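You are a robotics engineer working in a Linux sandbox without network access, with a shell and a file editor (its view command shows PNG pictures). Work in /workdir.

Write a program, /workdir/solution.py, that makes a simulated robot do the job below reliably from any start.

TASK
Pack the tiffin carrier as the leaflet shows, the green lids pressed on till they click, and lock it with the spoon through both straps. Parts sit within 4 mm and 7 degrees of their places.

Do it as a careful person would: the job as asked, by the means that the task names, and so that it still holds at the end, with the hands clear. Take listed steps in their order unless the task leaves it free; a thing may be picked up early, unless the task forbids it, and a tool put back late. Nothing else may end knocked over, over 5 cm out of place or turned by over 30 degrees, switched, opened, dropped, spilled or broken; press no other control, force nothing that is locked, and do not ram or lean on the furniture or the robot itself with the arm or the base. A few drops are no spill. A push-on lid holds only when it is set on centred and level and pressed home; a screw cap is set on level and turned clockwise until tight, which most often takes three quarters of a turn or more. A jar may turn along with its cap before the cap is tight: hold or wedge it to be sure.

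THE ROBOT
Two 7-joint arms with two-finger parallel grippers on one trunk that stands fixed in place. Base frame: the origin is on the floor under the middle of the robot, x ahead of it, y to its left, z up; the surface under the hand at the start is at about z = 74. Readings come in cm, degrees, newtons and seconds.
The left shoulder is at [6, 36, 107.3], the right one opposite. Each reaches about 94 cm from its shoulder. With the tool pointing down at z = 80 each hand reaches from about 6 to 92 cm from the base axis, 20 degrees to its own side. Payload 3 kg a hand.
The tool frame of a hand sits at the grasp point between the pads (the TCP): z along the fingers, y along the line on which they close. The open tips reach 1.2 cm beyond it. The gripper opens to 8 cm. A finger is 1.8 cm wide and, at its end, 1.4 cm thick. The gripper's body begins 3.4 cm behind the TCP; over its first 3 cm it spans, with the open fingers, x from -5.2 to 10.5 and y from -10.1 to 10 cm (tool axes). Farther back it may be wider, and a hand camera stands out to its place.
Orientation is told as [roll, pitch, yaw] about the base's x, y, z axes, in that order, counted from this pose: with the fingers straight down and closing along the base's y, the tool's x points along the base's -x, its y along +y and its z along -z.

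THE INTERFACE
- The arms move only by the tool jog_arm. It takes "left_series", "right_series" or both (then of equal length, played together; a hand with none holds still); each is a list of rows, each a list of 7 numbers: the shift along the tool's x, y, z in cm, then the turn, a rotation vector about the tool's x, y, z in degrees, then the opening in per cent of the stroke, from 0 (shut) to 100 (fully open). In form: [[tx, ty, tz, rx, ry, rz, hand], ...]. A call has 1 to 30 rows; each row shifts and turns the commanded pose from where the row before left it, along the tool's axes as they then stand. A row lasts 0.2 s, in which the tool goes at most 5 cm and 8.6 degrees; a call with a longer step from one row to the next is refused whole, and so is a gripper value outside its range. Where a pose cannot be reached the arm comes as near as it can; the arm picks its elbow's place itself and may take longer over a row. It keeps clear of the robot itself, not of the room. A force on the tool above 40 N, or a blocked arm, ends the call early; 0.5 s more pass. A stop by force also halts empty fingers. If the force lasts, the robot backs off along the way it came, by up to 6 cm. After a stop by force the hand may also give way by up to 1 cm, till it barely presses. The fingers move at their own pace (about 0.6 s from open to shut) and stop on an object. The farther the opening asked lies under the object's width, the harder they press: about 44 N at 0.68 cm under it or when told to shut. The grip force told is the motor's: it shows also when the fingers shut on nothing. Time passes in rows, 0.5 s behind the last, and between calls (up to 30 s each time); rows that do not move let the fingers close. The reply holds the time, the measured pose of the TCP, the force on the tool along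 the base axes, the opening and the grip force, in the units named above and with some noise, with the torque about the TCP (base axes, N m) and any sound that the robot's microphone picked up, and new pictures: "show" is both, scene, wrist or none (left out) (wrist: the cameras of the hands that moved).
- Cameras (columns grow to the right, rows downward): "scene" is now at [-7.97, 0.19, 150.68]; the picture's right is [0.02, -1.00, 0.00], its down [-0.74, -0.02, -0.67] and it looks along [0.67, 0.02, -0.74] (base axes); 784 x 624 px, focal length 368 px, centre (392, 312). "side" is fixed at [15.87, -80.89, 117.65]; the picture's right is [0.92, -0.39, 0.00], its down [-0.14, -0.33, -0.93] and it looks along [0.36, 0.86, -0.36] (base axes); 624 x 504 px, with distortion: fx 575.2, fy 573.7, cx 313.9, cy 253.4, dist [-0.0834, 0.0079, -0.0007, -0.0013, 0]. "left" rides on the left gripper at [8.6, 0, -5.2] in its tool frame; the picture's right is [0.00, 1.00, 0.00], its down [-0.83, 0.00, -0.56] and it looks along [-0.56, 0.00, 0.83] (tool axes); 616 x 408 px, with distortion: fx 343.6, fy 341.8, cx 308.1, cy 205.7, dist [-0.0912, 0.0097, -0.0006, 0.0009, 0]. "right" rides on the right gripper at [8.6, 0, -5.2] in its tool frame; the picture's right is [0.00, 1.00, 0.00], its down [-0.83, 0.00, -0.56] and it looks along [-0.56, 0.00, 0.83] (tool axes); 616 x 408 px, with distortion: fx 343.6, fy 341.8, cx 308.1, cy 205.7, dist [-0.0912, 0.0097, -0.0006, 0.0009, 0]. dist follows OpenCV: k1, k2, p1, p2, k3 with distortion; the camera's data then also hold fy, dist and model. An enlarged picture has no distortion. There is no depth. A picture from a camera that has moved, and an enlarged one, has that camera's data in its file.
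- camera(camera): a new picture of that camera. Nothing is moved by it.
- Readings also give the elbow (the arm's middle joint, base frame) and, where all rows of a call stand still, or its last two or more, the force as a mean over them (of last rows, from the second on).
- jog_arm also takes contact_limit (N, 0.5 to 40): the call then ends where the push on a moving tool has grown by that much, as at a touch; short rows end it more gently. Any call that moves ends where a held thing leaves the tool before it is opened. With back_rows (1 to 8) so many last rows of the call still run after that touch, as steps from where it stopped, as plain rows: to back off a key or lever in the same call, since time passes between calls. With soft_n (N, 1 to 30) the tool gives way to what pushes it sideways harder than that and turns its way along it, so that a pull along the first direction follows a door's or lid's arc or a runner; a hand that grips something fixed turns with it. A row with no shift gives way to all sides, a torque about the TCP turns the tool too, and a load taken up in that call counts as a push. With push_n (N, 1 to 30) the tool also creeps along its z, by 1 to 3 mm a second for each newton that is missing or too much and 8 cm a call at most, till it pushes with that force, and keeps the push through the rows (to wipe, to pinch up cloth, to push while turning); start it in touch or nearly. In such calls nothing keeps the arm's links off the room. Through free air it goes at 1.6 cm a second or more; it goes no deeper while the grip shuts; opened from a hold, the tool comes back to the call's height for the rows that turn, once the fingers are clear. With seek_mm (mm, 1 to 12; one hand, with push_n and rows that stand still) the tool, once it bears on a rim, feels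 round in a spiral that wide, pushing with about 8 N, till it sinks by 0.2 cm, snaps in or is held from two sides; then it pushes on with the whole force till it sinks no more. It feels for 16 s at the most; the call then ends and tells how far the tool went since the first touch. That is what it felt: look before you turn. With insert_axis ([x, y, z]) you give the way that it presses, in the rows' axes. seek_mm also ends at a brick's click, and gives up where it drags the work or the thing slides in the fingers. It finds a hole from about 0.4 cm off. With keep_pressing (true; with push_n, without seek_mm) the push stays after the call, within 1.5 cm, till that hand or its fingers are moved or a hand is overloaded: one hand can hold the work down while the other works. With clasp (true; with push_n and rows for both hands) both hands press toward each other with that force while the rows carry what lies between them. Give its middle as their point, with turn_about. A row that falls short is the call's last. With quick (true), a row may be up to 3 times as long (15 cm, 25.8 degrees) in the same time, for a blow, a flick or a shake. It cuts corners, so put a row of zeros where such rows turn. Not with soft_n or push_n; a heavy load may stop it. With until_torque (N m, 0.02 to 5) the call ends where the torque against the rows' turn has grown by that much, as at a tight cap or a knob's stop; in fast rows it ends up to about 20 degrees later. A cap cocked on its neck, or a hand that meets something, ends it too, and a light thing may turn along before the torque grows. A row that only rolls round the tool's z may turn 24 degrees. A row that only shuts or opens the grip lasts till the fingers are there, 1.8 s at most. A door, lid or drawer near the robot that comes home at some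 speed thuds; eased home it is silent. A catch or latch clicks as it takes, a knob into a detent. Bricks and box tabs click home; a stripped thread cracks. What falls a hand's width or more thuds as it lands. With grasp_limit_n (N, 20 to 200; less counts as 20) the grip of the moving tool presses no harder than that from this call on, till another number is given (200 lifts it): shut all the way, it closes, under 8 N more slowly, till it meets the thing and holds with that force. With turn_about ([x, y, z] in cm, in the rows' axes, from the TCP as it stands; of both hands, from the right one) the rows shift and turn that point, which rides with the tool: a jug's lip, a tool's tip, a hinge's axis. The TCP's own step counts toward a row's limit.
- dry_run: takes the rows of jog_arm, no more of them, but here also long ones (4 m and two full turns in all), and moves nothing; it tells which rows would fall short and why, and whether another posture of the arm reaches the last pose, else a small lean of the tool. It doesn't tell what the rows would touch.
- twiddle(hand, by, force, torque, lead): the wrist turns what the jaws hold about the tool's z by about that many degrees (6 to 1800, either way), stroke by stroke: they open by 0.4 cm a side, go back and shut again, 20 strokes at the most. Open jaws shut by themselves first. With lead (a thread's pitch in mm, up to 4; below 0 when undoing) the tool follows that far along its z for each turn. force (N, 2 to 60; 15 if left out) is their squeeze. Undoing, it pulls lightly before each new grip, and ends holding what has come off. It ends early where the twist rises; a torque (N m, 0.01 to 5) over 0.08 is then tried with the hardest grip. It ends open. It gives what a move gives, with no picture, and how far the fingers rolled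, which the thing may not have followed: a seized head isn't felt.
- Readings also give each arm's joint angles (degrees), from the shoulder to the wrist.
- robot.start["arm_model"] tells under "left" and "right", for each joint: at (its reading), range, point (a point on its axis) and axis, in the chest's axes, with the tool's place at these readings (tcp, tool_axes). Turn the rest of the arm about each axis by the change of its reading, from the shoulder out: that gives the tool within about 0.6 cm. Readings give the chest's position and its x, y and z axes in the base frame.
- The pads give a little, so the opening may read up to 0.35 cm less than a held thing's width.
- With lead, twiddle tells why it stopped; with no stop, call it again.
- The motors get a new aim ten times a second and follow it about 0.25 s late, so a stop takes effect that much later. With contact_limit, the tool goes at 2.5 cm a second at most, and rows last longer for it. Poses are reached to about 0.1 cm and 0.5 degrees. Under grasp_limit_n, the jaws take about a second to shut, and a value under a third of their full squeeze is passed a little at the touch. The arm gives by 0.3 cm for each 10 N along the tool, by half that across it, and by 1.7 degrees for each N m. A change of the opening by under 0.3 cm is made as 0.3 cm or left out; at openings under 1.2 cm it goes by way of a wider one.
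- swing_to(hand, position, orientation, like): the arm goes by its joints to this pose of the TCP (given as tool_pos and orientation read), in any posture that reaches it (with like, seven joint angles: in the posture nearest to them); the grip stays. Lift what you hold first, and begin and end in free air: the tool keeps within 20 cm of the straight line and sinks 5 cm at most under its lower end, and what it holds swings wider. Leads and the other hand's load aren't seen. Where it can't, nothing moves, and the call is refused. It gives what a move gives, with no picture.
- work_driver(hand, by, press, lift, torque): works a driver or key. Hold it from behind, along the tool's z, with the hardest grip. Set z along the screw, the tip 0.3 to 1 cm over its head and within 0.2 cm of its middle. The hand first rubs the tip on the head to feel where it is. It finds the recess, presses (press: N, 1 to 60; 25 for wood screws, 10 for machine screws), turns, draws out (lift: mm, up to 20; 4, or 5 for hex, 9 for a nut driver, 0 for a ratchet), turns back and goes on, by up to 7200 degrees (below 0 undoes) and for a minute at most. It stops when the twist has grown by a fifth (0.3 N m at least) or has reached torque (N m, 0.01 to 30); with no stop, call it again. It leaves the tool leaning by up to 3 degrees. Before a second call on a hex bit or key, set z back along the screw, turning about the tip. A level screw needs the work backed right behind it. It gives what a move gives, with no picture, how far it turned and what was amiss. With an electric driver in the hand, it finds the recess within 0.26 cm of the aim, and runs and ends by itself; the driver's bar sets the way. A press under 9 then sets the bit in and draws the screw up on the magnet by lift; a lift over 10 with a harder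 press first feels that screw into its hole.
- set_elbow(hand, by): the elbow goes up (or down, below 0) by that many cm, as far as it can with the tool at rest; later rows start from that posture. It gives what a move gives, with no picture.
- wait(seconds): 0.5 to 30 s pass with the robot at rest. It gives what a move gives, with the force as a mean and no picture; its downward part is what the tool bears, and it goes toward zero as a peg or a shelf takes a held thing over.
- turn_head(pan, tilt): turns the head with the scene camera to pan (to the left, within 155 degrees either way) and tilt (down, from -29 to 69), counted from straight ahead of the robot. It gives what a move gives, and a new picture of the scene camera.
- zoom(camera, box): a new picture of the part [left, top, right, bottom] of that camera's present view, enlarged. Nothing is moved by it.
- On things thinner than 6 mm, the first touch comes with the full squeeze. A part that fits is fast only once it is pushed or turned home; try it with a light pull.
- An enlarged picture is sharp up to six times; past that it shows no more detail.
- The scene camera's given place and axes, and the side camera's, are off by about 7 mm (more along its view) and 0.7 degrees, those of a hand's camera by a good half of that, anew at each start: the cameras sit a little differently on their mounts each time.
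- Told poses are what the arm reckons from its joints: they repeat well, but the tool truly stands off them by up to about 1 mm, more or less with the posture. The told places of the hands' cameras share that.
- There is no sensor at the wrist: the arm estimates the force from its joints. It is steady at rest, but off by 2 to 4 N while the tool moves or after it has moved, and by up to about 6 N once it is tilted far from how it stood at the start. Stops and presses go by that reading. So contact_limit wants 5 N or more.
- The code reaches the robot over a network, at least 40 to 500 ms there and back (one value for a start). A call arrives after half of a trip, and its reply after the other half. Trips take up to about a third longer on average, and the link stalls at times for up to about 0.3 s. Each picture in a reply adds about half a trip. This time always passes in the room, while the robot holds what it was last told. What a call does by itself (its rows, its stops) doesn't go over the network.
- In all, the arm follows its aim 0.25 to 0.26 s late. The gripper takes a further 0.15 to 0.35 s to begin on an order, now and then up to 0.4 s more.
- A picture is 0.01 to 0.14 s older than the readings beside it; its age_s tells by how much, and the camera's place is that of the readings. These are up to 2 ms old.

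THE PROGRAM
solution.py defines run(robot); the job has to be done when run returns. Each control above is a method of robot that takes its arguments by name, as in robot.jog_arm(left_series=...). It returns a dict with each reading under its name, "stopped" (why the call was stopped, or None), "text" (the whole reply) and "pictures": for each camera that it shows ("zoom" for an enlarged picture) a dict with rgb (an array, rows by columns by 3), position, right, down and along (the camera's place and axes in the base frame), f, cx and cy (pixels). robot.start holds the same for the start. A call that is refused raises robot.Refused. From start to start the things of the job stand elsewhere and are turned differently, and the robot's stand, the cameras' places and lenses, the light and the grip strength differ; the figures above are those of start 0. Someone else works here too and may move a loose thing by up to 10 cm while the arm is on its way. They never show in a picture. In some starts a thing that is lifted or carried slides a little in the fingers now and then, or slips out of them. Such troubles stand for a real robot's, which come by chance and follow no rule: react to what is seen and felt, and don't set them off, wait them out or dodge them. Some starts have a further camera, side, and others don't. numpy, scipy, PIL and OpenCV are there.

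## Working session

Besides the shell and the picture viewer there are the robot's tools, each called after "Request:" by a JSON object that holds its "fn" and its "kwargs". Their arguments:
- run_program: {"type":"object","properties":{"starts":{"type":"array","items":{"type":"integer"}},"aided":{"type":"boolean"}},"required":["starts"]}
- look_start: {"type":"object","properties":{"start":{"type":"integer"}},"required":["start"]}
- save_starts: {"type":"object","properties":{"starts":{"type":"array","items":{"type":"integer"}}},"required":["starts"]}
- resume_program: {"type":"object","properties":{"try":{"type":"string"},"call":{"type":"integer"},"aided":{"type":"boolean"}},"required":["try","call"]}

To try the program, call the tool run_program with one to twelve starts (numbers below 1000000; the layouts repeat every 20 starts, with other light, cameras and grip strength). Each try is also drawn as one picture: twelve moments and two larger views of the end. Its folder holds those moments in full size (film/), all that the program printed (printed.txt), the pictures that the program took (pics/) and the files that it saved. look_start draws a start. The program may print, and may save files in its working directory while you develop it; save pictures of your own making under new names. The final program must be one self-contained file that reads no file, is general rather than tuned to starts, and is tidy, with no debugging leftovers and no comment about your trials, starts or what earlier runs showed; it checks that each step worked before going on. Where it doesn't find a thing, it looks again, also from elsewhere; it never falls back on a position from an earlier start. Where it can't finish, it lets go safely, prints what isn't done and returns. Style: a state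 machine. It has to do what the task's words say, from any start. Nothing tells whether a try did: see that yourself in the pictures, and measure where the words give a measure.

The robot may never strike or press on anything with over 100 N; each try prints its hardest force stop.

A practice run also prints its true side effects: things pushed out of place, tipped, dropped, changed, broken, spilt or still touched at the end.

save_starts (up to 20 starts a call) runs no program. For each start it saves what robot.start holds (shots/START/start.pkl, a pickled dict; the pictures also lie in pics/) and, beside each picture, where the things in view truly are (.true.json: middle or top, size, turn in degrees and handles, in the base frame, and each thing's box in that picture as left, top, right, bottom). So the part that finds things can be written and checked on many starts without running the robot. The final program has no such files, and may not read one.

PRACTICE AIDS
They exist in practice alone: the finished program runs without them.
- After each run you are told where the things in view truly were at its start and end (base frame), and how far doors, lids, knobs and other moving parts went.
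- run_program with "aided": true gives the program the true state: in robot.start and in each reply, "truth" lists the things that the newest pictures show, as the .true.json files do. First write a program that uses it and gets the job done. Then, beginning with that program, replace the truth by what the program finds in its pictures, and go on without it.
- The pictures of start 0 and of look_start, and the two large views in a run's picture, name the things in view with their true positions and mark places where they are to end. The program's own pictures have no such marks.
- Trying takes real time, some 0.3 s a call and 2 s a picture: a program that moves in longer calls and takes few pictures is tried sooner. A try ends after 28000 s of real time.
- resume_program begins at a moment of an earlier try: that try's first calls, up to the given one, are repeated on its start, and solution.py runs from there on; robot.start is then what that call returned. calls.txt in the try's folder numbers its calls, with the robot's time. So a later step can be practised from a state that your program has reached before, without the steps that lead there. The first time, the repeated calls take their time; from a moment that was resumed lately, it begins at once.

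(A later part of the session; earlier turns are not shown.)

```bash
cd /workdir && cat src/p0_base.py src/p1_shapes.py
```

```text
"""Packs the tiffin carrier in the leaflet's order and locks it with the spoon.

Lengths are in cm and angles in degrees. A pose is a 4x4 matrix. A thing's own
frame has its origin under its middle, z up and x along its straps, ears or shaft.
"""
import collections
import itertools
import operator
from typing import NamedTuple

import cv2
import numpy as np
from scipy.spatial import ConvexHull, cKDTree
from scipy.spatial.transform import Rotation

TABLE = 74.0
TRAY_FLOOR = TABLE + 0.4
CRUISE = TABLE + 29.0
# With the hand at this height the wrist is level with the shoulder, and closest to it.
CRAMPED = TABLE + 12.0
# The middle of what both hands reach with ease.
WORK_MIDDLE = np.array([50.0, 0.0, 0.0])


# ---------------------------------------------------------------- geometry

def shift(x=0.0, y=0.0, z=0.0):
    pose = np.eye(4)
    pose[:3, 3] = x, y, z
    return pose


def turn(x=0.0, y=0.0, z=0.0):
    """The pose of a rotation vector."""
    pose = np.eye(4)
    pose[:3, :3] = cv2.Rodrigues(np.radians([x, y, z]).astype(float))[0]
    return pose


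def turn_of(pose):
    return Rotation.from_matrix(pose[:3, :3]).as_rotvec(degrees=True)


def inverse(pose):
    return np.linalg.inv(pose)


def apply(pose, points):
    return np.asarray(points, float) @ pose[:3, :3].T + pose[:3, 3]


def unit(vectors):
    return vectors / (np.linalg.norm(vectors, axis=-1, keepdims=True) + 1e-12)


def wrap(angle):
    return (angle + 180.0) % 360.0 - 180.0


def yaw_of(pose):
    """The part of a pose's rotation that is about the vertical."""
    return np.degrees(np.arctan2(pose[1, 0] - pose[0, 1], pose[0, 0] + pose[1, 1]))


def tilt_of(pose):
    return np.degrees(np.arccos(np.clip(pose[2, 2], -1.0, 1.0)))


def upright(position, yaw=0.0):
    return shift(*position) @ turn(z=yaw)


def gap(a, b):
    """The horizontal distance between two poses."""
    return float(np.linalg.norm(a[:2, 3] - b[:2, 3]))


def alike(a, b, distance, angle):
    """Whether two poses, their heights aside, are within that distance and angle."""
    return gap(a, b) < distance and np.linalg.norm(turn_of(inverse(a) @ b)) < angle


DOWN = np.diag([-1.0, 1.0, -1.0, 1.0])


def hand_pose(position, yaw=0.0, lean=0.0):
    """Fingers down and camera facing yaw; lean raises the camera's side."""
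    return upright(position, yaw) @ turn(y=lean) @ DOWN


LENS = np.array([[0.0, -0.8275, -0.5615, 8.6], [1.0, 0.0, 0.0, 0.0],
                 [0.0, -0.5615, 0.8275, -5.2], [0.0, 0.0, 0.0, 1.0]])


def look_pose(target, distance, heading, slope):
    """The hand pose whose camera faces heading and looks down on target by slope."""
    pose = hand_pose((0, 0, 0), heading, slope - 55.84)
    pose[:3, 3] = np.asarray(target) - apply(pose @ LENS, (0, 0, distance))
    return pose


def abreast(pose, other):
    """The pose, slid along its own x till it is abreast of the other."""
    return pose @ shift(x=(inverse(pose) @ other)[0, 3])


def raised(pose, z):
    """The pose at another height."""
    return shift(z=z - pose[2, 3]) @ pose


# ---------------------------------------------------------------- the parts' shapes

def circle(radius, z, x=0.0, count=48):
    angles = (np.arange(count) + 0.5) * 2 * np.pi / count
    return np.c_[x + radius * np.cos(angles), radius * np.sin(angles), np.full(count, z)]


def barrel(*profile):
    """The corners of a solid of revolution, from (radius, z) pairs."""
    return np.vstack([circle(radius, z) for radius, z in profile])


def box(xs, ys, zs):
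    return np.array(list(itertools.product(xs, ys, zs)), float)


def oblong(xs, ys, z):
    return np.array([(xs[i], ys[j], z) for i, j in ((0, 0), (1, 0), (1, 1), (0, 1))], float)


def both_ends(*point_sets):
    return [np.array(points) * (s, s, 1) for points in point_sets for s in (1, -1)]


def along(loop, step):
    """Evenly spread points on a closed loop of corners, and the loop's direction at each."""
    loop = np.asarray(loop, float)
    sides = np.roll(loop, -1, axis=0) - loop
    lengths = np.linalg.norm(sides, axis=1)
    ends = np.cumsum(lengths)
    count = max(int(ends[-1] / step), 8)
    marks = (np.arange(count) + 0.5) * ends[-1] / count
    side = np.searchsorted(ends, marks)
    left = ((ends[side] - marks) / lengths[side])[:, None]
    return loop[side] + (1 - left) * sides[side], unit(sides[side])


def planes(corners):
    return np.unique(ConvexHull(corners).equations.round(5), axis=0)


def fence(loop):
    """Points on the wall that hangs down from a level loop."""
    top = along(loop, 0.35)[0]
    return np.vstack([top - (0, 0, drop) for drop in np.arange(0.0, top[0, 2], 0.7)])


def pillar(corners):
    """Points on the upright prism around a convex solid."""
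    loop = corners[ConvexHull(corners[:, :2]).vertices]
    loop[:, 2] = corners[:, 2].max()
    middle = loop.mean(axis=0)
    tops = [along(middle + part * (loop - middle), 0.9)[0] for part in (0.25, 0.5, 0.75)]
    return np.vstack([fence(loop), *tops])


def disc(colour, radius, z):
    inside = np.vstack([circle(0.75 * radius, z, count=12), circle(0.45 * radius, z, count=6)])
    return colour, inside, circle(radius + 1.0, z, count=16)


class Shape:
    """What a part looks like and the room that it takes.

    loops: sharp edges. outlined: convex solids whose silhouette shows. solids: other convex
    solids. tube: (radius, height) of an open wall. blob: a colour, points that have it and
    points around that don't. spots: further (colour, points) pairs.
    period: the turn after which it looks the same, 0 if it is round.
    """

    def __init__(self, loops=(), outlined=(), solids=(), tube=None, blob=None, spots=(), period=0,
                 room=None):
        self.loops, self.outlined, self.tube = loops, outlined, tube
        self.blob, self.spots, self.period = blob, spots, period
        self.colours = [blob[:2], *spots] if blob else []
        solids = [*outlined, *solids]
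        self.hulls = [planes(corners) for corners in solids]
        if room is None:
            room = [pillar(corners) for corners in solids]
            if tube:
                room += [fence(circle(tube[0] - wall, tube[1])) for wall in (0.0, 0.22)]
        self.take_room(room)

    def take_room(self, clouds):
        self.room = np.vstack(clouds)
        self.middle = (self.room.min(axis=0) + self.room.max(axis=0)) / 2
        self.radius = np.linalg.norm(self.room - self.middle, axis=1).max()

    def edges(self, eye, step):
        """Points and directions of the edges as seen from eye, all in the part's frame."""
        loops = list(self.loops)
        for corners in self.outlined:
            ahead = unit(corners.mean(axis=0) - eye)
            across = np.linalg.svd(ahead[None])[2][1:]
            flat = (corners - eye) @ across.T / ((corners - eye) @ ahead)[:, None]
            loops.append(corners[cv2.convexHull(np.float32(flat), returnPoints=False)[:, 0]])
        points, directions = zip(*(along(loop, step) for loop in loops))
        return np.vstack(points), np.vstack(directions)

    def hides(self, points, eye):
        """Which of the points it hides from eye, all in the part's frame."""
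        rays = unit(eye - points)
        starts = points + 0.2 * rays
        hidden = np.zeros(len(points), bool)
        ahead = np.maximum(((self.middle - starts) * rays).sum(axis=1), 0.0)[:, None]
        near = np.linalg.norm(starts + ahead * rays - self.middle, axis=1) < self.radius
        if not near.any():
            return hidden
        starts, rays = starts[near], rays[near]
        for hull in self.hulls:
            outside = starts @ hull[:, :3].T + hull[:, 3] + 0.02
            rate = rays @ hull[:, :3].T + 1e-9
            enter = np.where(rate < 0, -outside / rate, 0.0).max(axis=1)
            leave = np.where(rate > 0, -outside / rate, 1e9).min(axis=1)
            hidden[near] |= leave > np.maximum(enter, 0.0)
        if self.tube:
            a = (rays[:, :2] ** 2).sum(axis=1) + 1e-9
            b = (starts[:, :2] * rays[:, :2]).sum(axis=1)
            root = b * b - a * ((starts[:, :2] ** 2).sum(axis=1) - (self.tube[0] - 0.1) ** 2)
            for sign in (-1, 1):
                way = (-b + sign * np.sqrt(np.abs(root))) / a
                z = starts[:, 2] + way * rays[:, 2]
                hidden[near] |= (root > 0) & (way > 0) & (z > 0) & (z < self.tube[1] + 0.05)
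        return hidden


STRAP = 5.85
SHOULDER = 16.8
STRAP_TOP = 18.7
HOLE = (17.1, 17.73)
SEAT = 2.55
BAR = 4.95


def frame_shape():
    thick = (STRAP - 0.15, STRAP + 0.15)
    strap = np.vstack([box(thick, (-1.175, 1.175), (1.0, 16.55)),
                       box(thick, (-1.05, 1.05), (SHOULDER,))])
    tongue = np.vstack([box(thick, (-0.875, 0.875), (SHOULDER, 18.05)),
                        box((STRAP - 0.1, STRAP + 0.1), (-0.5, 0.5), (STRAP_TOP,))])
    holes = [oblong((-0.53, 0.53), HOLE, x)[:, (2, 0, 1)] for x in thick]
    tip = oblong((STRAP - 0.1, STRAP + 0.1), (-0.5, 0.5), STRAP_TOP)
    return Shape(loops=[circle(5.55, 0.95), *both_ends(tip, *holes)],
                 outlined=both_ends(strap, tongue), tube=(5.55, 0.9), period=180,
                 blob=disc("steel", 5.55, 0.9),
                 room=[fence(circle(5.55, 0.95)),
                       *map(fence, both_ends(tip, oblong(thick, (-0.875, 0.875), 18.05),
                                             oblong(thick, (-1.175, 1.175), SHOULDER)))])


def tin_shape(filling):
    tops = [oblong((5.35, 6.67), ys, 4.6) for ys in ((1.31, 1.66), (-1.66, -1.31))]
    ears = [np.vstack([top, top - (0, 0, 2.0)]) for top in tops]
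    loops = [circle(5.5, 5.2), circle(5.3, 5.2), *both_ends(*tops)]
    if filling == "steel":
        loops += both_ends(circle(2.22, 1.1, SEAT), circle(2.46, 1.1, SEAT))
    return Shape(loops=loops, solids=[*both_ends(*ears), barrel((5.3, 0.0), (5.3, 0.55))],
                 tube=(5.5, 5.2), period=180, blob=disc(filling, 5.5, 5.2))


def idli_shape(colour):
    return Shape(outlined=[barrel((1.2, 0), (1.92, 0.4), (2.25, 1.15), (1.9, 1.8), (1.0, 2.2))],
                 blob=disc(colour, 2.25, 1.4))


HANDLE_BAR = barrel((0.5, -4), (0.76, -3.75), (0.76, 3.75), (0.5, 4))[:, (2, 0, 1)] + (0, 0, BAR)
HANDLE_FOOT = box((-6.9, 6.9), (-1.6, 1.6), (0.0, 0.3))
# The handle's pose, from the spot under its bar, if it lies on its side.
ON_SIDE = shift(z=1.16) @ turn(x=95.0) @ shift(z=-BAR)


def bar_blob(height):
    return "black", circle(0.3, height, count=6), circle(2.0, height, count=16)


def handle_shape():
    return Shape(loops=[oblong((-6.9, 6.9), (-1.6, 1.6), 0.3),
                        *both_ends(oblong((STRAP - 0.25, STRAP + 0.25), (-0.97, 0.97), 0.3))],
                 outlined=[HANDLE_BAR], solids=[HANDLE_FOOT], period=180, blob=bar_blob(BAR),
                 spots=[("black", box((-3, -1.5, 1.5, 3), (0,), (BAR,)))])


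def toppled_handle_shape():
    wires = both_ends(*(box((4.17, 4.43), (y - 0.13, y + 0.13), (0.9, 3.1)) for y in (-1.2, 1.2)))
    height = apply(ON_SIDE, (0, 0, BAR))[2]
    return Shape(loops=[apply(ON_SIDE, box((-6.9, 6.9), (1.6,), (0.0,)))],
                 outlined=[apply(ON_SIDE, corners) for corners in (HANDLE_BAR, *wires)],
                 solids=[apply(ON_SIDE, HANDLE_FOOT)], period=360, blob=bar_blob(height),
                 spots=[("black", box((-3, -1.5, 1.5, 3), (0,), (height,))),
                        ("steel", apply(ON_SIDE, box((-4, -2, 0, 2, 4), (1.6,), (0.2,))))])


SPOON_TIP = np.array([17.3, 0.0, 0.6])


def spoon_shape():
    """Its origin is under the bowl, and its x points to the tip."""
    side = np.array([(2.15, 0.4, 0.72), (SPOON_TIP[0] - 0.8, 0.4, 0.72), (SPOON_TIP[0], 0.2, 0.72)])
    shaft = np.vstack([side, side[::-1] * (1, -1, 1)])
    bowl = barrel((1.0, 0.73), (0.7, 0.3), (0.25, 0.0)) * (2.18, 1.57, 1)
    return Shape(loops=[shaft], outlined=[bowl, np.vstack([shaft, shaft - (0, 0, 0.25)])],
                 period=360, blob=disc("steel", 1.9, 0.7),
                 spots=[("steel", box((4, 7, 10, 13, 16), (0,), (0.7,)))])


def tray_shape(length):
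    def rim(inset, z):
        corner = circle(1.8 - inset, z, count=24)
        return corner + np.sign(corner) * (length / 2 - 1.8, 14.2, 0)

    return Shape(outlined=[np.vstack([rim(0.0, 1.4), rim(0.0, 1.0), rim(0.5, 0.0)])], period=180,
                 blob=("red", along(rim(1.2, 0.6), 3.0)[0], along(rim(-1.5, 0.6), 3.0)[0]),
                 room=[fence(rim(0.0, 1.4)), fence(rim(0.6, 1.4))])


def leaflet_shape():
    front = np.array([(-21, -9.65, 0), (21, -9.65, 0), (21, 4.4, 26.5), (-21, 4.4, 26.5)], float)
    levels = [oblong((-21, 21), (14.05 * part - 9.65, 9.65), 26.5 * part)
              for part in np.linspace(0, 1, 24)]
    marks = np.linspace(-19.5, 19.5, 14)
    return Shape(loops=[front], solids=[np.vstack([front, front[:2] * (1, -1, 1)])], period=360,
                 blob=("paper", box(marks, (-8.8,), (1.6,)),
                       np.vstack([box(marks, (-12,), (0,)), box((-23, 23), (-9, -8, -7), (2,))])),
                 room=[along(level, 1.0)[0] for level in levels])


SHAPES = {
    "leaflet": leaflet_shape(),
    "tin tray": tray_shape(33.0),
    "lunch tray": tray_shape(31.0),
    "frame": frame_shape(),
    "rice tin": tin_shape("yellow"),
    "empty tin": tin_shape("steel"),
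    "inner plate": Shape(loops=[circle(4.95, 0.3)],
                         solids=[barrel((4.95, 0), (4.95, 0.3)), barrel((0.83, 0.3), (0.83, 1.6))],
                         blob=disc("steel", 4.95, 0.3),
                         spots=[("steel", circle(0.3, 1.2, count=4))]),
    "tiffin lid": Shape(loops=[circle(5.55, 0.85)],
                        outlined=[barrel((1.14, 1.1), (1.14, 2.4), (1.0, 2.55))],
                        solids=[barrel((5.55, 0), (5.55, 0.85))],
                        blob=disc("steel", 5.55, 0.9),
                        spots=[("black", circle(0.5, 1.8, count=4))]),
    "chutney pot": Shape(loops=[circle(1.95, 2.6), circle(1.79, 2.6)],
                         solids=[barrel((1.96, 0), (1.96, 2.6))],
                         blob=disc("lime", 1.9, 2.6)),
    "green lid": Shape(outlined=[barrel((2.29, 0), (2.29, 1.1))],
                       blob=disc("green", 2.3, 0.8)),
    "idli": idli_shape("white"),
    "handle": handle_shape(),
    "toppled handle": toppled_handle_shape(),
    "spoon": spoon_shape(),
}
# In a tin, only its tint against the bare steel tells an idli from the empty ring of a seat.
AMID_STEEL = {"idli": idli_shape("cream")}
BARE_STEEL = box((-2, -1, 0, 1, 2), (-4.6, -4.0, -3.4, 3.4, 4.0, 4.6), (0.6, 2.4, 3.9))
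TRAYS = ("lunch tray", "tin tray")
FIXTURES = ("leaflet", *TRAYS)


def forms(name):
    """The names that a part goes by, upright and toppled."""
    return [form for form in (name, f"toppled {name}") if form in SHAPES] or [name]


class Thing:
    def __init__(self, name, pose, shape=None):
        self.name, self.pose = name, pose
        self.shape = shape or SHAPES[name]

    def at(self, pose):
        return Thing(self.name, pose, self.shape)

    @property
    def room(self):
        return apply(self.pose, self.shape.room)

    @property
    def middle(self):
        return apply(self.pose, self.shape.middle)

    def hides(self, points, eye):
        back = inverse(self.pose)
        return self.shape.hides(apply(back, points), apply(back, eye))


class Stack(Shape):
    """The frame and what is packed in it, as one shape; the parts' poses are in its frame."""

    def __init__(self, parts):
        self.parts, self.period = parts, 180
        self.blob, self.spots, self.colours = parts[0].shape.blob, (), ()
        self.take_room([part.room for part in parts])

    def edges(self, eye, step):
        points, directions = [], []
        for part in self.parts:
            own = part.shape.edges(apply(inverse(part.pose), eye), step)
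            points.append(apply(part.pose, own[0]))
            directions.append(own[1] @ part.pose[:3, :3].T)
        return np.vstack(points), np.vstack(directions)

    def hides(self, points, eye):
        return np.any([part.hides(points, eye) for part in self.parts], axis=0)


# ---------------------------------------------------------------- the hand's shape

def prism(*levels):
    """A convex solid in the tool's frame, from (distance behind the TCP, xs, ys) levels."""
    return np.vstack([box(xs, ys, (-back,)) for back, xs, ys in levels])


def slab(outline, half_width):
    return np.vstack([box((x,), (-half_width, half_width), (-back,)) for x, back in outline])


def solid_shape(solids):
    return Shape(solids=solids, room=solids)


PALM = solid_shape([
    prism((3.4, (-2.0, 2.0), (-10.3, 10.2)), (8.5, (-3.16, 3.16), (-10.4, 10.2)),
          (12.6, (-3.16, 3.16), (-10.4, 10.2))),
    box((-5.25, -2.8), (-1.75, 1.75), (-4.4, -8.2)),
    slab([(8.0, 6.83), (8.4, 7.77), (3.2, 9.77), (2.8, 8.83)], 0.5),
    slab([(11.1, 6.8), (9.3, 8.15), (7.55, 6.2), (9.4, 4.8)], 1.35),
    np.vstack([circle(4.5, -10.9, count=16), circle(4.5, -26.0, count=16)]),
    box((-4.3, 4.3), (-10.0, 0.0), (-10.9, -15.5))])
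FINGER = solid_shape([
    box((-0.9, 0.9), (0.0, 1.4), (1.2, -0.6)),
    prism((0.6, (-0.9, 0.9), (0.8, 1.4)), (2.3, (-1.05, 1.05), (1.2, 2.56)),
          (3.4, (-1.05, 1.05), (1.2, 2.58)))])


def fingers(hand, width):
    return [Thing("finger", hand @ turn(z=side) @ shift(y=width / 2), FINGER) for side in (0, 180)]


def clearance(hand, width, points, enough=3.0):
    """How far the hand stays from the points."""
    points = points[np.linalg.norm(points - apply(hand, (0, 0, -8)), axis=1) < 17 + enough]
    least = enough
    for part in (Thing("palm", hand, PALM), *fingers(hand, width)):
        local, shape = apply(inverse(part.pose), points), part.shape
        local = local[np.linalg.norm(local - shape.middle, axis=1) < shape.radius + enough]
        for hull in shape.hulls:
            least = (local @ hull[:, :3].T + hull[:, 3]).max(axis=1).min(initial=least)
    return least
```

```bash
cd /workdir && cat src/p2_vision.py src/p3_arm.py
```

```text
# ---------------------------------------------------------------- seeing

# Bounds of log(red / green), log(blue / green) and brightness in a white-balanced picture,
# and the margin over which the match fades out.
COLOURS = {
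    "steel": ((-0.16, 0.16), (-0.2, 0.2), (0.3, 9.0), 0.1),
    "white": ((-0.08, 0.2), (-0.32, 0.08), (0.45, 9.0), 0.1),
    "cream": ((-0.01, 0.2), (-0.32, -0.055), (0.2, 9.0), 0.035),
    "black": ((-0.25, 0.25), (-0.3, 0.3), (-1.0, 0.36), 0.1),
    "paper": ((-0.16, 0.22), (-0.32, 0.16), (0.2, 9.0), 0.1),
    "red": ((0.2, 9.0), (-0.17, 0.25), (-1.0, 0.6), 0.1),
    "yellow": ((0.0, 0.32), (-9.0, -0.4), (0.25, 9.0), 0.1),
    "lime": ((-0.5, -0.03), (-9.0, -0.35), (0.12, 9.0), 0.1),
    "green": ((-9.0, -0.3), (-1.2, -0.12), (0.12, 9.0), 0.1),
}
DIRECTIONS = 12


class Camera:
    """A pinhole camera: its told pose, the correction of its mount and what is in its way."""

    def __init__(self, told, mount, hiders=(), focal=340.0, size=(616, 408)):
        self.told, self.mount, self.hiders = told, mount, hiders
        self.focal, self.centre = focal, np.array(size) / 2

    @property
    def pose(self):
        return self.told @ self.mount

    def project(self, points):
        """Pixels and depths of points."""
        local = apply(inverse(self.pose), points)
        depth = np.maximum(local[..., 2], 0.5)
        return local[..., :2] * (self.focal / depth[..., None]) + self.centre, depth

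    def sees(self, points, things):
        """Which of the points none of the things hides."""
        seen = np.ones(len(points), bool)
        for thing in (*things, *self.hiders):
            seen[seen] = ~thing.hides(points[seen], self.pose[:3, 3])
        return seen

    def edges(self, thing, others, spacing=3.0):
        """The thing's edges that nothing hides: points, pixels, normals and pixels per cm."""
        eye = self.pose[:3, 3]
        distance = np.linalg.norm(thing.middle - eye)
        points, directions = thing.shape.edges(apply(inverse(thing.pose), eye),
                                               spacing * distance / self.focal)
        points, directions = apply(thing.pose, points), directions @ thing.pose[:3, :3].T
        seen = np.linalg.norm(np.cross(directions, unit(points - eye)), axis=1) > 0.12
        seen[seen] = self.sees(points[seen], (thing, *others))
        points, directions = points[seen], directions[seen]
        pixels, depth = self.project(points)
        normals = unit(self.project(points + 0.01 * directions)[0] - pixels)[:, ::-1] * (1, -1)
        slant = -(normals * (pixels - self.centre)).sum(axis=1) / self.focal
        rates = np.c_[normals, slant] @ self.pose[:3, :3].T * (self.focal / depth)[:, None]
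        return points, pixels, normals, rates

    def share(self, thing, others):
        """How much of the thing's edges it would see, of those that face it."""
        pixels = self.edges(thing, others, 9.0)[1]
        whole = Camera(self.told, self.mount, (), self.focal).edges(thing, (), 9.0)[1]
        return (np.abs(pixels - self.centre) < self.centre).all(axis=1).sum() / (len(whole) + 1)


class View(Camera):
    """A picture without distortion, with its edges and colours."""

    def __init__(self, picture, mount, hiders=()):
        told = shift(*picture["position"])
        axes = np.array([picture["right"], picture["down"], picture["along"]], float).T
        told[:3, :3] = Rotation.from_matrix(axes).as_matrix()
        super().__init__(told, mount, hiders, picture["f"])
        self.centre = np.array([picture["cx"], picture["cy"]]) - 0.5
        image = picture["rgb"]
        valid = np.ones(image.shape[:2], np.uint8)
        if "dist" in picture:
            image, valid = self.undistort(picture, valid)
        self.valid = cv2.erode(valid, np.ones((5, 5)), borderValue=0) > 0
        self.rgb = self.balance(cv2.GaussianBlur(np.float32(image), (0, 0), 0.7))
        lab = cv2.cvtColor(np.clip(0.75 * self.rgb, 0, 1), cv2.COLOR_RGB2Lab)
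        lab[..., 1:] *= 0.7
        dx, dy = (cv2.Scharr(lab, -1, *order) / 32 for order in ((1, 0), (0, 1)))
        self.tensor = np.dstack([(a * b).sum(axis=2) for a, b in ((dx, dx), (dx, dy), (dy, dy))])
        self.cache = {}

    def undistort(self, picture, valid):
        height, width = valid.shape
        size = int(width * 1.1), int(height * 1.1)
        (cx, cy), f = self.centre, self.focal
        old = np.array([[f, 0, cx], [0, picture["fy"], cy], [0, 0, 1]])
        self.centre = np.array(size) / 2
        new = np.array([[f, 0, self.centre[0]], [0, f, self.centre[1]], [0, 0, 1]])
        maps = cv2.initUndistortRectifyMap(old, np.array(picture["dist"], float), None, new, size,
                                           cv2.CV_32FC1)
        return (cv2.remap(picture["rgb"], *maps, cv2.INTER_CUBIC, borderMode=cv2.BORDER_REPLICATE),
                cv2.remap(valid, *maps, cv2.INTER_NEAREST))

    def balance(self, image):
        """Scales the colours so that the palest things that are not burnt out come out white."""
        pixels = image[::3, ::3][self.valid[::3, ::3]]
        pixels = pixels[pixels.max(axis=1) < 245]
        pale = pixels.min(axis=1)
        return image / pixels[pale >= np.percentile(pale, 97)].mean(axis=0)

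    def make_grey(self, points):
        """Balances the colours anew, so that most of these points come out grey."""
        tint = np.median(unit(self.rgb[self.index(self.project(points)[0])]), axis=0)
        self.rgb = self.rgb * (tint.mean() / tint)
        self.cache = {}

    def index(self, pixels):
        """Rows and columns of pixels; those outside land on the picture's blank border."""
        height, width = self.valid.shape
        return (np.clip(pixels[..., 1] + 0.5, 0, height - 1).astype(int),
                np.clip(pixels[..., 0] + 0.5, 0, width - 1).astype(int))

    def colour(self, name):
        """How well each pixel has that colour, from 0 to 1."""
        if name not in self.cache:
            red, green, blue = cv2.split(cv2.blur(np.maximum(self.rgb, 0.0), (3, 3)) + 0.03)
            values = np.log(red / green), np.log(blue / green), green
            match = np.float32(self.valid)
            *bounds, margin = COLOURS[name]
            for value, (low, high) in zip(values, bounds):
                match *= np.clip(np.minimum(value - low, high - value) / margin + 1, 0, 1)
            self.cache[name] = match
        return self.cache[name]

    @staticmethod
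    def strength(tensor, normal):
        """How clear an edge across the normal is, from 0 to 1, and its contrast."""
        nx, ny = normal
        xx, xy, yy = np.moveaxis(tensor, -1, 0)
        energy = np.maximum(xx * nx * nx + 2 * xy * nx * ny + yy * ny * ny, 0.0)
        contrast = np.sqrt(energy)
        aligned = energy / (xx + yy + 0.05)
        return aligned * aligned * aligned * energy / (energy + 4.0), contrast

    def edge_maps(self, slack):
        """For each direction, the clearest edge within slack pixels."""
        if 0 not in self.cache:
            normals = np.float32(circle(1.0, 0.0, count=2 * DIRECTIONS)[:DIRECTIONS, :2])
            self.cache[0] = [np.uint8(255 * self.strength(self.tensor, n)[0]) for n in normals]
        if slack not in self.cache:
            reach = cv2.getStructuringElement(cv2.MORPH_ELLIPSE, (2 * slack + 1,) * 2)
            self.cache[slack] = np.array([cv2.dilate(m, reach) * self.valid for m in self.cache[0]])
        return self.cache[slack]

    def peaks(self, pixels, normals, reach):
        """The picture's edges along each normal: their offsets and their clarity."""
        offsets = np.arange(-reach - 1, reach + 1.5, 1.0)
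        spots = np.float32(pixels[:, None] + offsets[:, None] * normals[:, None])
        tensor = cv2.remap(self.tensor, spots, None, cv2.INTER_LINEAR)
        clarity, contrast = self.strength(tensor, normals.T[:, :, None])
        before, here, after = contrast[:, :-2], contrast[:, 1:-1], contrast[:, 2:]
        top = (here > before) & (here >= after) & self.valid[self.index(spots[:, 1:-1])]
        fine = 0.5 * (before - after) / np.where(top, before - 2 * here + after, 1.0)
        return offsets[1:-1] + top * fine, top * clarity[:, 1:-1]


class Match:
    """A thing's edges in a view, and the picture's edges near them."""

    def __init__(self, view, thing, others, reach):
        self.view, self.thing, self.others = view, thing, others
        points, pixels, normals, rates = view.edges(thing, others)
        inside = view.valid[view.index(pixels)]
        self.points, self.rates = points[inside], rates[inside]
        self.count = len(self.points)
        self.offsets = self.clarity = np.zeros((0, 1))
        if self.count:
            self.offsets, self.clarity = view.peaks(pixels[inside], normals[inside], reach)

    def pull(self, moved, spread):
        """Where the nearby edges draw each point, and how surely."""
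        weights = self.clarity * np.exp(-0.5 * ((self.offsets - moved[:, None]) / spread) ** 2)
        total = weights.sum(axis=1) + 1e-9
        return (weights * self.offsets).sum(axis=1) / total, np.minimum(total, 1.0)

    def slopes(self, pose):
        """Pixels across each edge per cm and per degree, along and about the pose's axes."""
        arms = np.radians(np.cross(self.points - pose[:3, 3], self.rates))
        return np.c_[self.rates @ pose[:3, :3], arms @ pose[:3, :3]]

    @property
    def quality(self):
        """The share of the edges in sight that the picture shows."""
        return self.pull(np.zeros(self.count), 1.2)[1].sum() / (self.count + 10)

    @property
    def likeness(self):
        """How well the edges and the colours in sight show, from 0 to 1."""
        view, score = self.view, self.quality
        for colour, points in self.thing.shape.colours:
            points = apply(self.thing.pose, points)
            index = view.index(view.project(points)[0])
            seen = view.valid[index] & view.sees(points, self.others)
            if seen.any():
                score *= 0.4 + 0.6 * view.colour(colour)[index][seen].mean()
        return score


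def nudge(twist):
    return shift(*twist[:3]) @ turn(*twist[3:])


def fit(sightings, freedom, others=(), mounts=(), reaches=(6, 3, 2)):
    """Moves things, and corrects camera mounts, till their edges lie on the pictures' edges.

    sightings: (view, thing) pairs. freedom: for each thing that may move, how far it is likely
    to be off along and about its own axes. mounts: (mount, freedom) pairs; a mount is changed
    in place. Returns a Match for each sighting.
    """
    loose = [thing.pose for thing in freedom] + [mount for mount, _ in mounts]
    scale = np.concatenate([*freedom.values(), *(spread for _, spread in mounts)])
    slots = {id(pose): slice(6 * i, 6 * i + 6) for i, pose in enumerate(loose)}
    things = list(dict.fromkeys([thing for _, thing in sightings] + list(others)))
    done = np.zeros(len(scale))
    for reach in (*reaches, None):
        matches = [Match(view, thing, [t for t in things if t is not thing], reach or 3)
                   for view, thing in sightings]
        if reach is None:
            return matches
        blocks = []
        for match in matches:
            block = np.zeros((match.count, len(scale)))
            if id(match.thing.pose) in slots:
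                block[:, slots[id(match.thing.pose)]] = match.slopes(match.thing.pose)
            if id(match.view.mount) in slots:
                block[:, slots[id(match.view.mount)]] = -match.slopes(match.view.pose)
            blocks.append(block * scale)
        step = np.zeros(len(scale))
        for spread in np.geomspace(max(reach / 2, 1.0), max(reach / 6, 0.8), 6):
            left, right = np.eye(len(scale)), -done.copy()
            for match, block in zip(matches, blocks):
                target, weight = match.pull(block @ step, spread)
                weighted = block.T * (weight / (1.0 + spread ** 2))
                left += weighted @ block
                right += weighted @ target
            step = np.linalg.solve(left, right)
        done += step
        for pose in loose:
            pose[:] = pose @ nudge((step * scale)[slots[id(pose)]])


def grid(xs, ys, step):
    xs, ys = np.meshgrid(*(np.arange(low, high + step / 2, step) for low, high in (xs, ys)))
    return np.c_[xs.ravel(), ys.ravel(), np.zeros(xs.size)]


def colour_score(view, colour, points, offsets=np.zeros((1, 3))):
    """The share of the points that have the colour, with them shifted by each of the offsets."""
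    pixels = view.project(points + offsets[:, None])[0]
    return view.colour(colour)[view.index(pixels)].mean(axis=1)


def blobs(view, thing, count=8):
    """Places on the thing's level where a patch of its colour and size shows, the best first."""
    colour, inside, around = thing.shape.blob
    level = thing.pose.copy()
    level[:2, 3] = 0.0
    places = grid((24, 96), (-72, 60), 0.6)
    scores = colour_score(view, colour, apply(level, inside), places)
    places, scores = places[scores > 0.4], scores[scores > 0.4]
    scores *= 1.0 - colour_score(view, colour, apply(level, around), places)
    found = []
    while len(found) < count and scores.max(initial=0.0) > 0.3:
        best = places[scores.argmax()]
        found.append(shift(*best) @ level)
        scores[np.linalg.norm(places - best, axis=1) < 3.5] = 0.0
    return found


def sweep(view, thing, others, radius, yaws=(0.0,)):
    """The pose within radius of the thing's, turned by one of yaws, that suits the edges best."""
    step = min(radius / 6, 0.6)
    offsets = grid((-radius, radius), (-radius, radius), step)
    distance = np.linalg.norm(thing.pose[:3, 3] - view.pose[:3, 3])
    maps = view.edge_maps(int(np.clip(round(0.5 * step * view.focal / distance), 1, 6)))
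    best, pose = -1.0, thing.pose
    for yaw in yaws:
        turned = thing.at(thing.pose @ turn(z=yaw))
        points, _, normals, _ = view.edges(turned, others)
        few = slice(None, None, len(points) // 160 + 1)
        bins = np.floor(np.arctan2(normals[few, 1], normals[few, 0]) / np.pi * DIRECTIONS)
        pixels = view.project(points[few] + offsets[:, None])[0]
        scores = maps[(bins.astype(int) % DIRECTIONS, *view.index(pixels))].sum(axis=1)
        scores = scores * (1.0 - 0.05 * (offsets ** 2).sum(axis=1) / radius ** 2) / (len(bins) + 3)
        if scores.max() > best:
            best, pose = scores.max(), shift(*offsets[scores.argmax()]) @ turned.pose
    return pose


def standing(thing, slack=0.4, twist=3.0):
    """The freedom of a thing that stands on a known level."""
    return [slack, slack, 0.02, 0.02, 0.02, twist if thing.shape.period else 0.01]


def covers(view, other, thing):
    """Whether the patch that the thing would show is taken up by the other."""
    patch = apply(thing.pose, thing.shape.blob[1])
    if other.name == "leaflet":
        return other.hides(patch, view.pose[:3, 3]).mean() > 0.7
    outline = cv2.convexHull(np.float32(view.project(other.room[::5])[0]))
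    return np.mean([cv2.pointPolygonTest(outline, tuple(pixel), False) > 0
                    for pixel in view.project(patch)[0]]) > 0.7


def refine(view, thing, others, radius=1.0, twist=3.0):
    """Lays a standing thing onto its picture near where it is thought to be."""
    yaws = np.linspace(-twist, twist, 5 + 2 * int(twist / 5)) if thing.shape.period else (0.0,)
    thing.pose = sweep(view, thing, others, radius, yaws)
    if radius > 2.0:
        return refine(view, thing, others)
    return fit([(view, thing)], {thing: standing(thing)}, others, reaches=(5, 3))[0]


def detect(views, thing, others):
    """Things of this one's kind that stand on its level, as (likeness, thing)."""
    shape = thing.shape
    radius = 3.0 if thing.name in (*FIXTURES, "handle", "toppled handle", "carrier") else 1.5
    nearby = grid((-radius, radius), (-radius, radius), 0.5)
    found = []
    for view in views:
        for pose in blobs(view, thing):
            seed = thing.at(pose)
            if any(covers(view, other, seed) for other in others if other.name != "carrier"):
                continue
            yaws = np.arange(0.0, shape.period or 1.0, 5.0) - shape.period / 2
            if thing.name in FIXTURES:
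                yaws = np.arange(-24.0, 25.0, 3.0)
            for colour, points in shape.spots:
                yaws = [yaw for yaw in yaws if colour_score(
                    view, colour, apply(pose @ turn(z=yaw), points), nearby).max() > 0.55]
            if len(yaws):
                seed.pose = sweep(view, seed, others, radius, yaws)
                found.append((refine(view, seed, others, 0.8).likeness, seed))
    return found


# ---------------------------------------------------------------- the arms

class Slipped(Exception):
    """What a hand held has left it."""


class Blocked(Exception):
    """A hand met something on a way that was thought to be free."""


class Stuck(Exception):
    """The carrier comes along with a part that is drawn out of it."""


class Link:
    """The robot, its latest readings and the number of clicks that it has heard."""

    def __init__(self, robot):
        self.robot = robot
        self.state = robot.start
        self.clicks = 0

    def call(self, control, **arguments):
        reply = getattr(self.robot, control)(**arguments)
        self.state = {**self.state, **reply}
        self.clicks += any(line.startswith("heard") and ("snap" in line or "click" in line)
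                           for line in reply["text"].splitlines())
        return reply

    def picture(self, camera, middle=None, span=None):
        """A camera's picture, or the enlarged part around a pixel."""
        if middle is None:
            return self.call("camera", camera=camera)["pictures"][camera]
        size = np.array(self.robot.start["pictures"][camera]["rgb"].shape[1::-1])
        half = size * span / 2
        middle = np.clip(middle, half, size - half)
        corners = [int(value) for value in (*(middle - half), *(middle + half))]
        return self.call("zoom", camera=camera, box=corners)["pictures"]["zoom"]


class Arm:
    """One arm and its hand.

    load is the width of what it carries, or 0; barred are poses that it has fallen short of."""

    def __init__(self, link, side):
        self.link, self.side = link, side
        self.sign = 1 if side == "left" else -1
        self.opening, self.load, self.barred = 8.0, 0.0, []
        self.mount = np.eye(4)
        start = link.robot.start
        model = start["arm_model"][side]
        chest = shift(*start["chest position"])
        chest[:3, :3] = np.array(start["chest axes"]).T
        self.home = np.array(model["at"], float)
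        self.limits = np.array(model["range"], float)
        self.points = apply(chest, model["point"])
        self.axes = unit(np.array(model["axis"]) @ chest[:3, :3].T)
        tool = shift(*model["tcp"])
        tool[:3, :3] = Rotation.from_matrix(np.array(model["tool_axes"]).T).as_matrix()
        self.tool = chest @ tool

    def reading(self, name):
        return self.link.state[f"{self.side}_{name}"]

    @property
    def pose(self):
        pose = shift(*self.reading("tool_pos"))
        pose[:3, :3] = Rotation.from_euler("xyz", self.reading("orientation"), True).as_matrix()
        return pose @ DOWN

    @property
    def width(self):
        return self.reading("width")

    @property
    def holds(self):
        return self.reading("gripper_force") > 0.9 and self.width > 0.12

    def look(self, target=None, hiders=()):
        """The view of the hand's camera, enlarged around a target if one is given."""
        hiders = [*fingers(self.pose, self.width), *hiders]
        if target is None:
            return View(self.link.picture(self.side), self.mount, hiders)
        middle = Camera(self.pose @ LENS, self.mount).project(target)[0]
        return View(self.link.picture(self.side, middle, 0.5), self.mount, hiders)

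    def azimuth(self, pose):
        x, y = pose[:2, 3] - self.points[0, :2]
        return np.degrees(np.arctan2(y, x))

    def split(self, pose, near=None):
        """Position, yaw and tilt of a pose; the yaw is close to near, or to the wrist's middle."""
        if near is None:
            near = self.azimuth(pose) + self.sign * self.limits[6].mean()
        level = pose @ DOWN
        yaw = near + wrap(yaw_of(level) - near)
        return np.r_[pose[:3, 3], yaw, turn_of(turn(z=-yaw) @ level)]

    def chain(self, angles):
        """The joints' points and axes, and the tool's pose, at these joint angles."""
        pose, points, axes = np.eye(4), [], []
        for point, axis, angle in zip(self.points, self.axes, angles - self.home):
            points.append(pose[:3, :3] @ point + pose[:3, 3])
            axes.append(pose[:3, :3] @ axis)
            step = turn(*(axis * angle))
            step[:3, 3] = point - step[:3, :3] @ point
            pose = pose @ step
        return np.array(points), np.array(axes), pose @ self.tool

    def solve(self, pose):
        """Joint angles that give the pose with the elbow as high as may be, or None."""
        low, high = (self.limits + (3, -3)).T
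        angles = np.array([-self.sign * self.azimuth(pose), 10, 0, 110, 0, 60, 0], float)
        angles[6] = self.sign * (self.split(pose)[3] - self.azimuth(pose))
        for _ in range(40):
            angles = np.clip(angles, low, high)
            points, axes, tool = self.chain(angles)
            error = np.r_[pose[:3, 3] - tool[:3, 3], 0.5 * turn_of(pose @ inverse(tool)),
                          -0.01 * angles[2]]
            slope = np.vstack([np.radians(np.cross(axes, tool[:3, 3] - points)).T, 0.5 * axes.T,
                               0.01 * np.eye(7)[2]])
            for _ in range(2):
                step = np.linalg.solve(slope.T @ slope + 1e-5 * np.eye(7), slope.T @ error)
                slope[:, (angles <= low) & (step < 0) | (angles >= high) & (step > 0)] = 0.0
            if np.abs(step).max() < 0.5:
                return angles if np.abs(error[:6]).max() < 0.4 else None
            angles = angles + step * min(1.0, 20.0 / np.abs(step).max())
        return None

    def links(self, angles):
        """Points along the middle of the wrist and the forearm."""
        points, axes, _ = self.chain(angles)
        wrist = points[5] + np.outer((-6, 0, 6), axes[5])
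        return np.vstack([wrist, np.linspace(points[5], points[3], 6)[1:]])

    def body(self, hand):
        """Points on the hand and the forearm, with the hand at that pose."""
        points = [apply(hand, PALM.room), *(finger.room for finger in fingers(hand, self.width))]
        angles = self.solve(hand)
        if angles is not None:
            points += [middle + box(*[(-4.0, 4.0)] * 3) for middle in self.links(angles)]
        return np.vstack(points)

    def strain(self, pose, obstacles):
        """How awkward the pose is for the arm: 0 is easy, and infinity cannot be done."""
        angles = self.solve(pose)
        if (angles is None or abs(angles[2]) > 80
                or any(alike(pose, other, 2.0, 6.0) for other in self.barred)):
            return np.inf
        tall, links = obstacles[obstacles[:, 2] > pose[2, 3] + 6], self.links(angles)
        if (links[:, 2].min() < TABLE + 9.0
                or np.linalg.norm(tall[:, None] - links, axis=2).min(initial=np.inf) < 7.0):
            return np.inf
        spare = np.minimum(angles - self.limits[:, 0], self.limits[:, 1] - angles)
        return (abs(angles[2]) / 80 + np.maximum(1 - spare / 25, 0).sum()
                + max(0.0, 70 - angles[3]) / 30)

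    def jog(self, rows, **options):
        grip = 100.0 * self.opening / 8.0
        series = [[*map(float, row), grip] for row in rows]
        reply = self.link.call("jog_arm", **{self.side + "_series": series}, **options)
        slack = "left the tool" in (reply["stopped"] or "") and not self.holds
        if self.load and (slack or self.width < self.load - 0.18):
            self.load = 0.0
            raise Slipped
        return reply["stopped"]

    def grip(self, opening):
        self.opening, self.load = opening, 0.0
        self.jog(np.zeros((3, 6)))

    def pinch(self, opening):
        """Shuts on soft food in the smallest strokes, a bit further each time, till it is felt."""
        for aim in np.arange(opening, opening - 0.41, -0.05):
            for stroke in (aim + 0.32, aim, aim):
                self.grip(stroke)
            if self.holds and self.width < opening - 0.03:
                break

    def move(self, goal, step=3.5, unwind=False, **options):
        """Goes straight to the goal, and tells whether nothing stopped it.

        It turns the short way, or with unwind the way that the wrist allows. What is held level
        at both ends stays level."""
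        wrist = self.sign * self.reading("joint angles")[6]
        here = self.split(self.pose, self.azimuth(self.pose) + wrist)
        there = self.split(goal, None if unwind else here[3])
        for _ in range(12):
            change = there - here
            count = 1 + int(max(np.linalg.norm(change[:3]) / step,
                                (abs(change[3]) + np.linalg.norm(change[4:])) / 8.0))
            last = count <= 28
            batch = np.linspace(here, there, count + 1)[1:None if last else min(count, 31)]
            poses = [upright(stop[:3], stop[3]) @ turn(*stop[4:]) @ DOWN for stop in batch]
            moves = [inverse(a) @ b for a, b in zip([self.pose, *poses], poses)]
            rows = [np.r_[move[:3, 3], turn_of(move)] for move in moves]
            stopped = self.jog(rows + [np.zeros(6)] * (2 * last), **options)
            if stopped and "left the tool" not in stopped:
                return False
            if last and not stopped:
                if "out of reach" in self.link.state["text"] and self.miss(goal) > 0.25:
                    self.barred.append(goal)
                return True
            done = np.argmin([self.miss(pose) for pose in poses]) if stopped else -1
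            here = self.split(self.pose, batch[done][3])
        return False

    def swing(self, goal):
        """Goes to the goal by its joints, in its plain posture, if that way stays high enough."""
        now, angles = np.array(self.reading("joint angles")), self.solve(goal)
        if angles is None or min(self.chain(between)[2][2, 3]
                                 for between in np.linspace(now, angles, 12)) < CRUISE - 2.5:
            return False
        orientation = Rotation.from_matrix((goal @ DOWN)[:3, :3]).as_euler("xyz", True)
        try:
            reply = self.link.call("swing_to", hand=self.side, position=goal[:3, 3].tolist(),
                                   orientation=orientation.tolist(), like=angles.tolist())
        except self.link.robot.Refused:
            return False
        if reply["stopped"]:
            raise Blocked
        return True

    def travel(self, goal):
        """Goes to the goal over the top of everything."""
        up, over = (raised(pose, max(pose[2, 3], CRUISE)) for pose in (self.pose, goal))
        if self.miss(up) > 1.0 or not self.load and abs(self.width - self.opening) > 0.5:
            if not self.move(up):
                raise Blocked
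        if self.load or not self.swing(over):
            if not self.move(over, unwind=True):
                raise Blocked
            self.lift_elbow()
        if goal[2, 3] < CRUISE and (self.miss(over) > 2.0 or not self.move(goal, step=2.5)):
            raise Blocked

    def park(self):
        """Goes out of the way of the other arm and of the head's camera."""
        place = hand_pose((32, 62 * self.sign, CRUISE + 5))
        if self.miss(place) > 3.0:
            self.travel(place)

    def miss(self, goal):
        """How far the hand is from the goal; a degree counts as 0.15 cm."""
        error = inverse(goal) @ self.pose
        return max(np.linalg.norm(error[:3, 3]), 0.15 * np.linalg.norm(turn_of(error)))

    def settle(self, goal):
        """Goes to a goal close by as exactly as it can, and tells whether it is there."""
        for _ in range(3):
            if self.miss(goal) < 0.045 or not self.move(goal, step=1.5):
                break
        return self.miss(goal) < 0.25

    def feel(self, goal, limit=6.0):
        """Goes on to the goal or till it is held up, gently at the end; returns the way left."""
        way = goal[:3, 3] - self.pose[:3, 3]
        missing, way = np.linalg.norm(way), unit(way)
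        for _ in range(4):
            free = missing < 1.5 or self.move(shift(*-way) @ goal, step=0.5, contact_limit=limit)
            free = free and self.move(goal, step=0.2, contact_limit=limit)
            before, missing = missing, (goal[:3, 3] - self.pose[:3, 3]) @ way
            if free or missing < 0.3 or missing > before - 0.2:
                break
        return missing

    def lift_elbow(self):
        """Brings the elbow back up where turns of the wrist have swung it out."""
        angles = self.solve(self.pose)
        if angles is not None:
            sunk = self.chain(angles)[0][3, 2] - self.reading("elbow")[2]
            if sunk > 2.0:
                self.link.call("set_elbow", hand=self.side, by=float(sunk))
```

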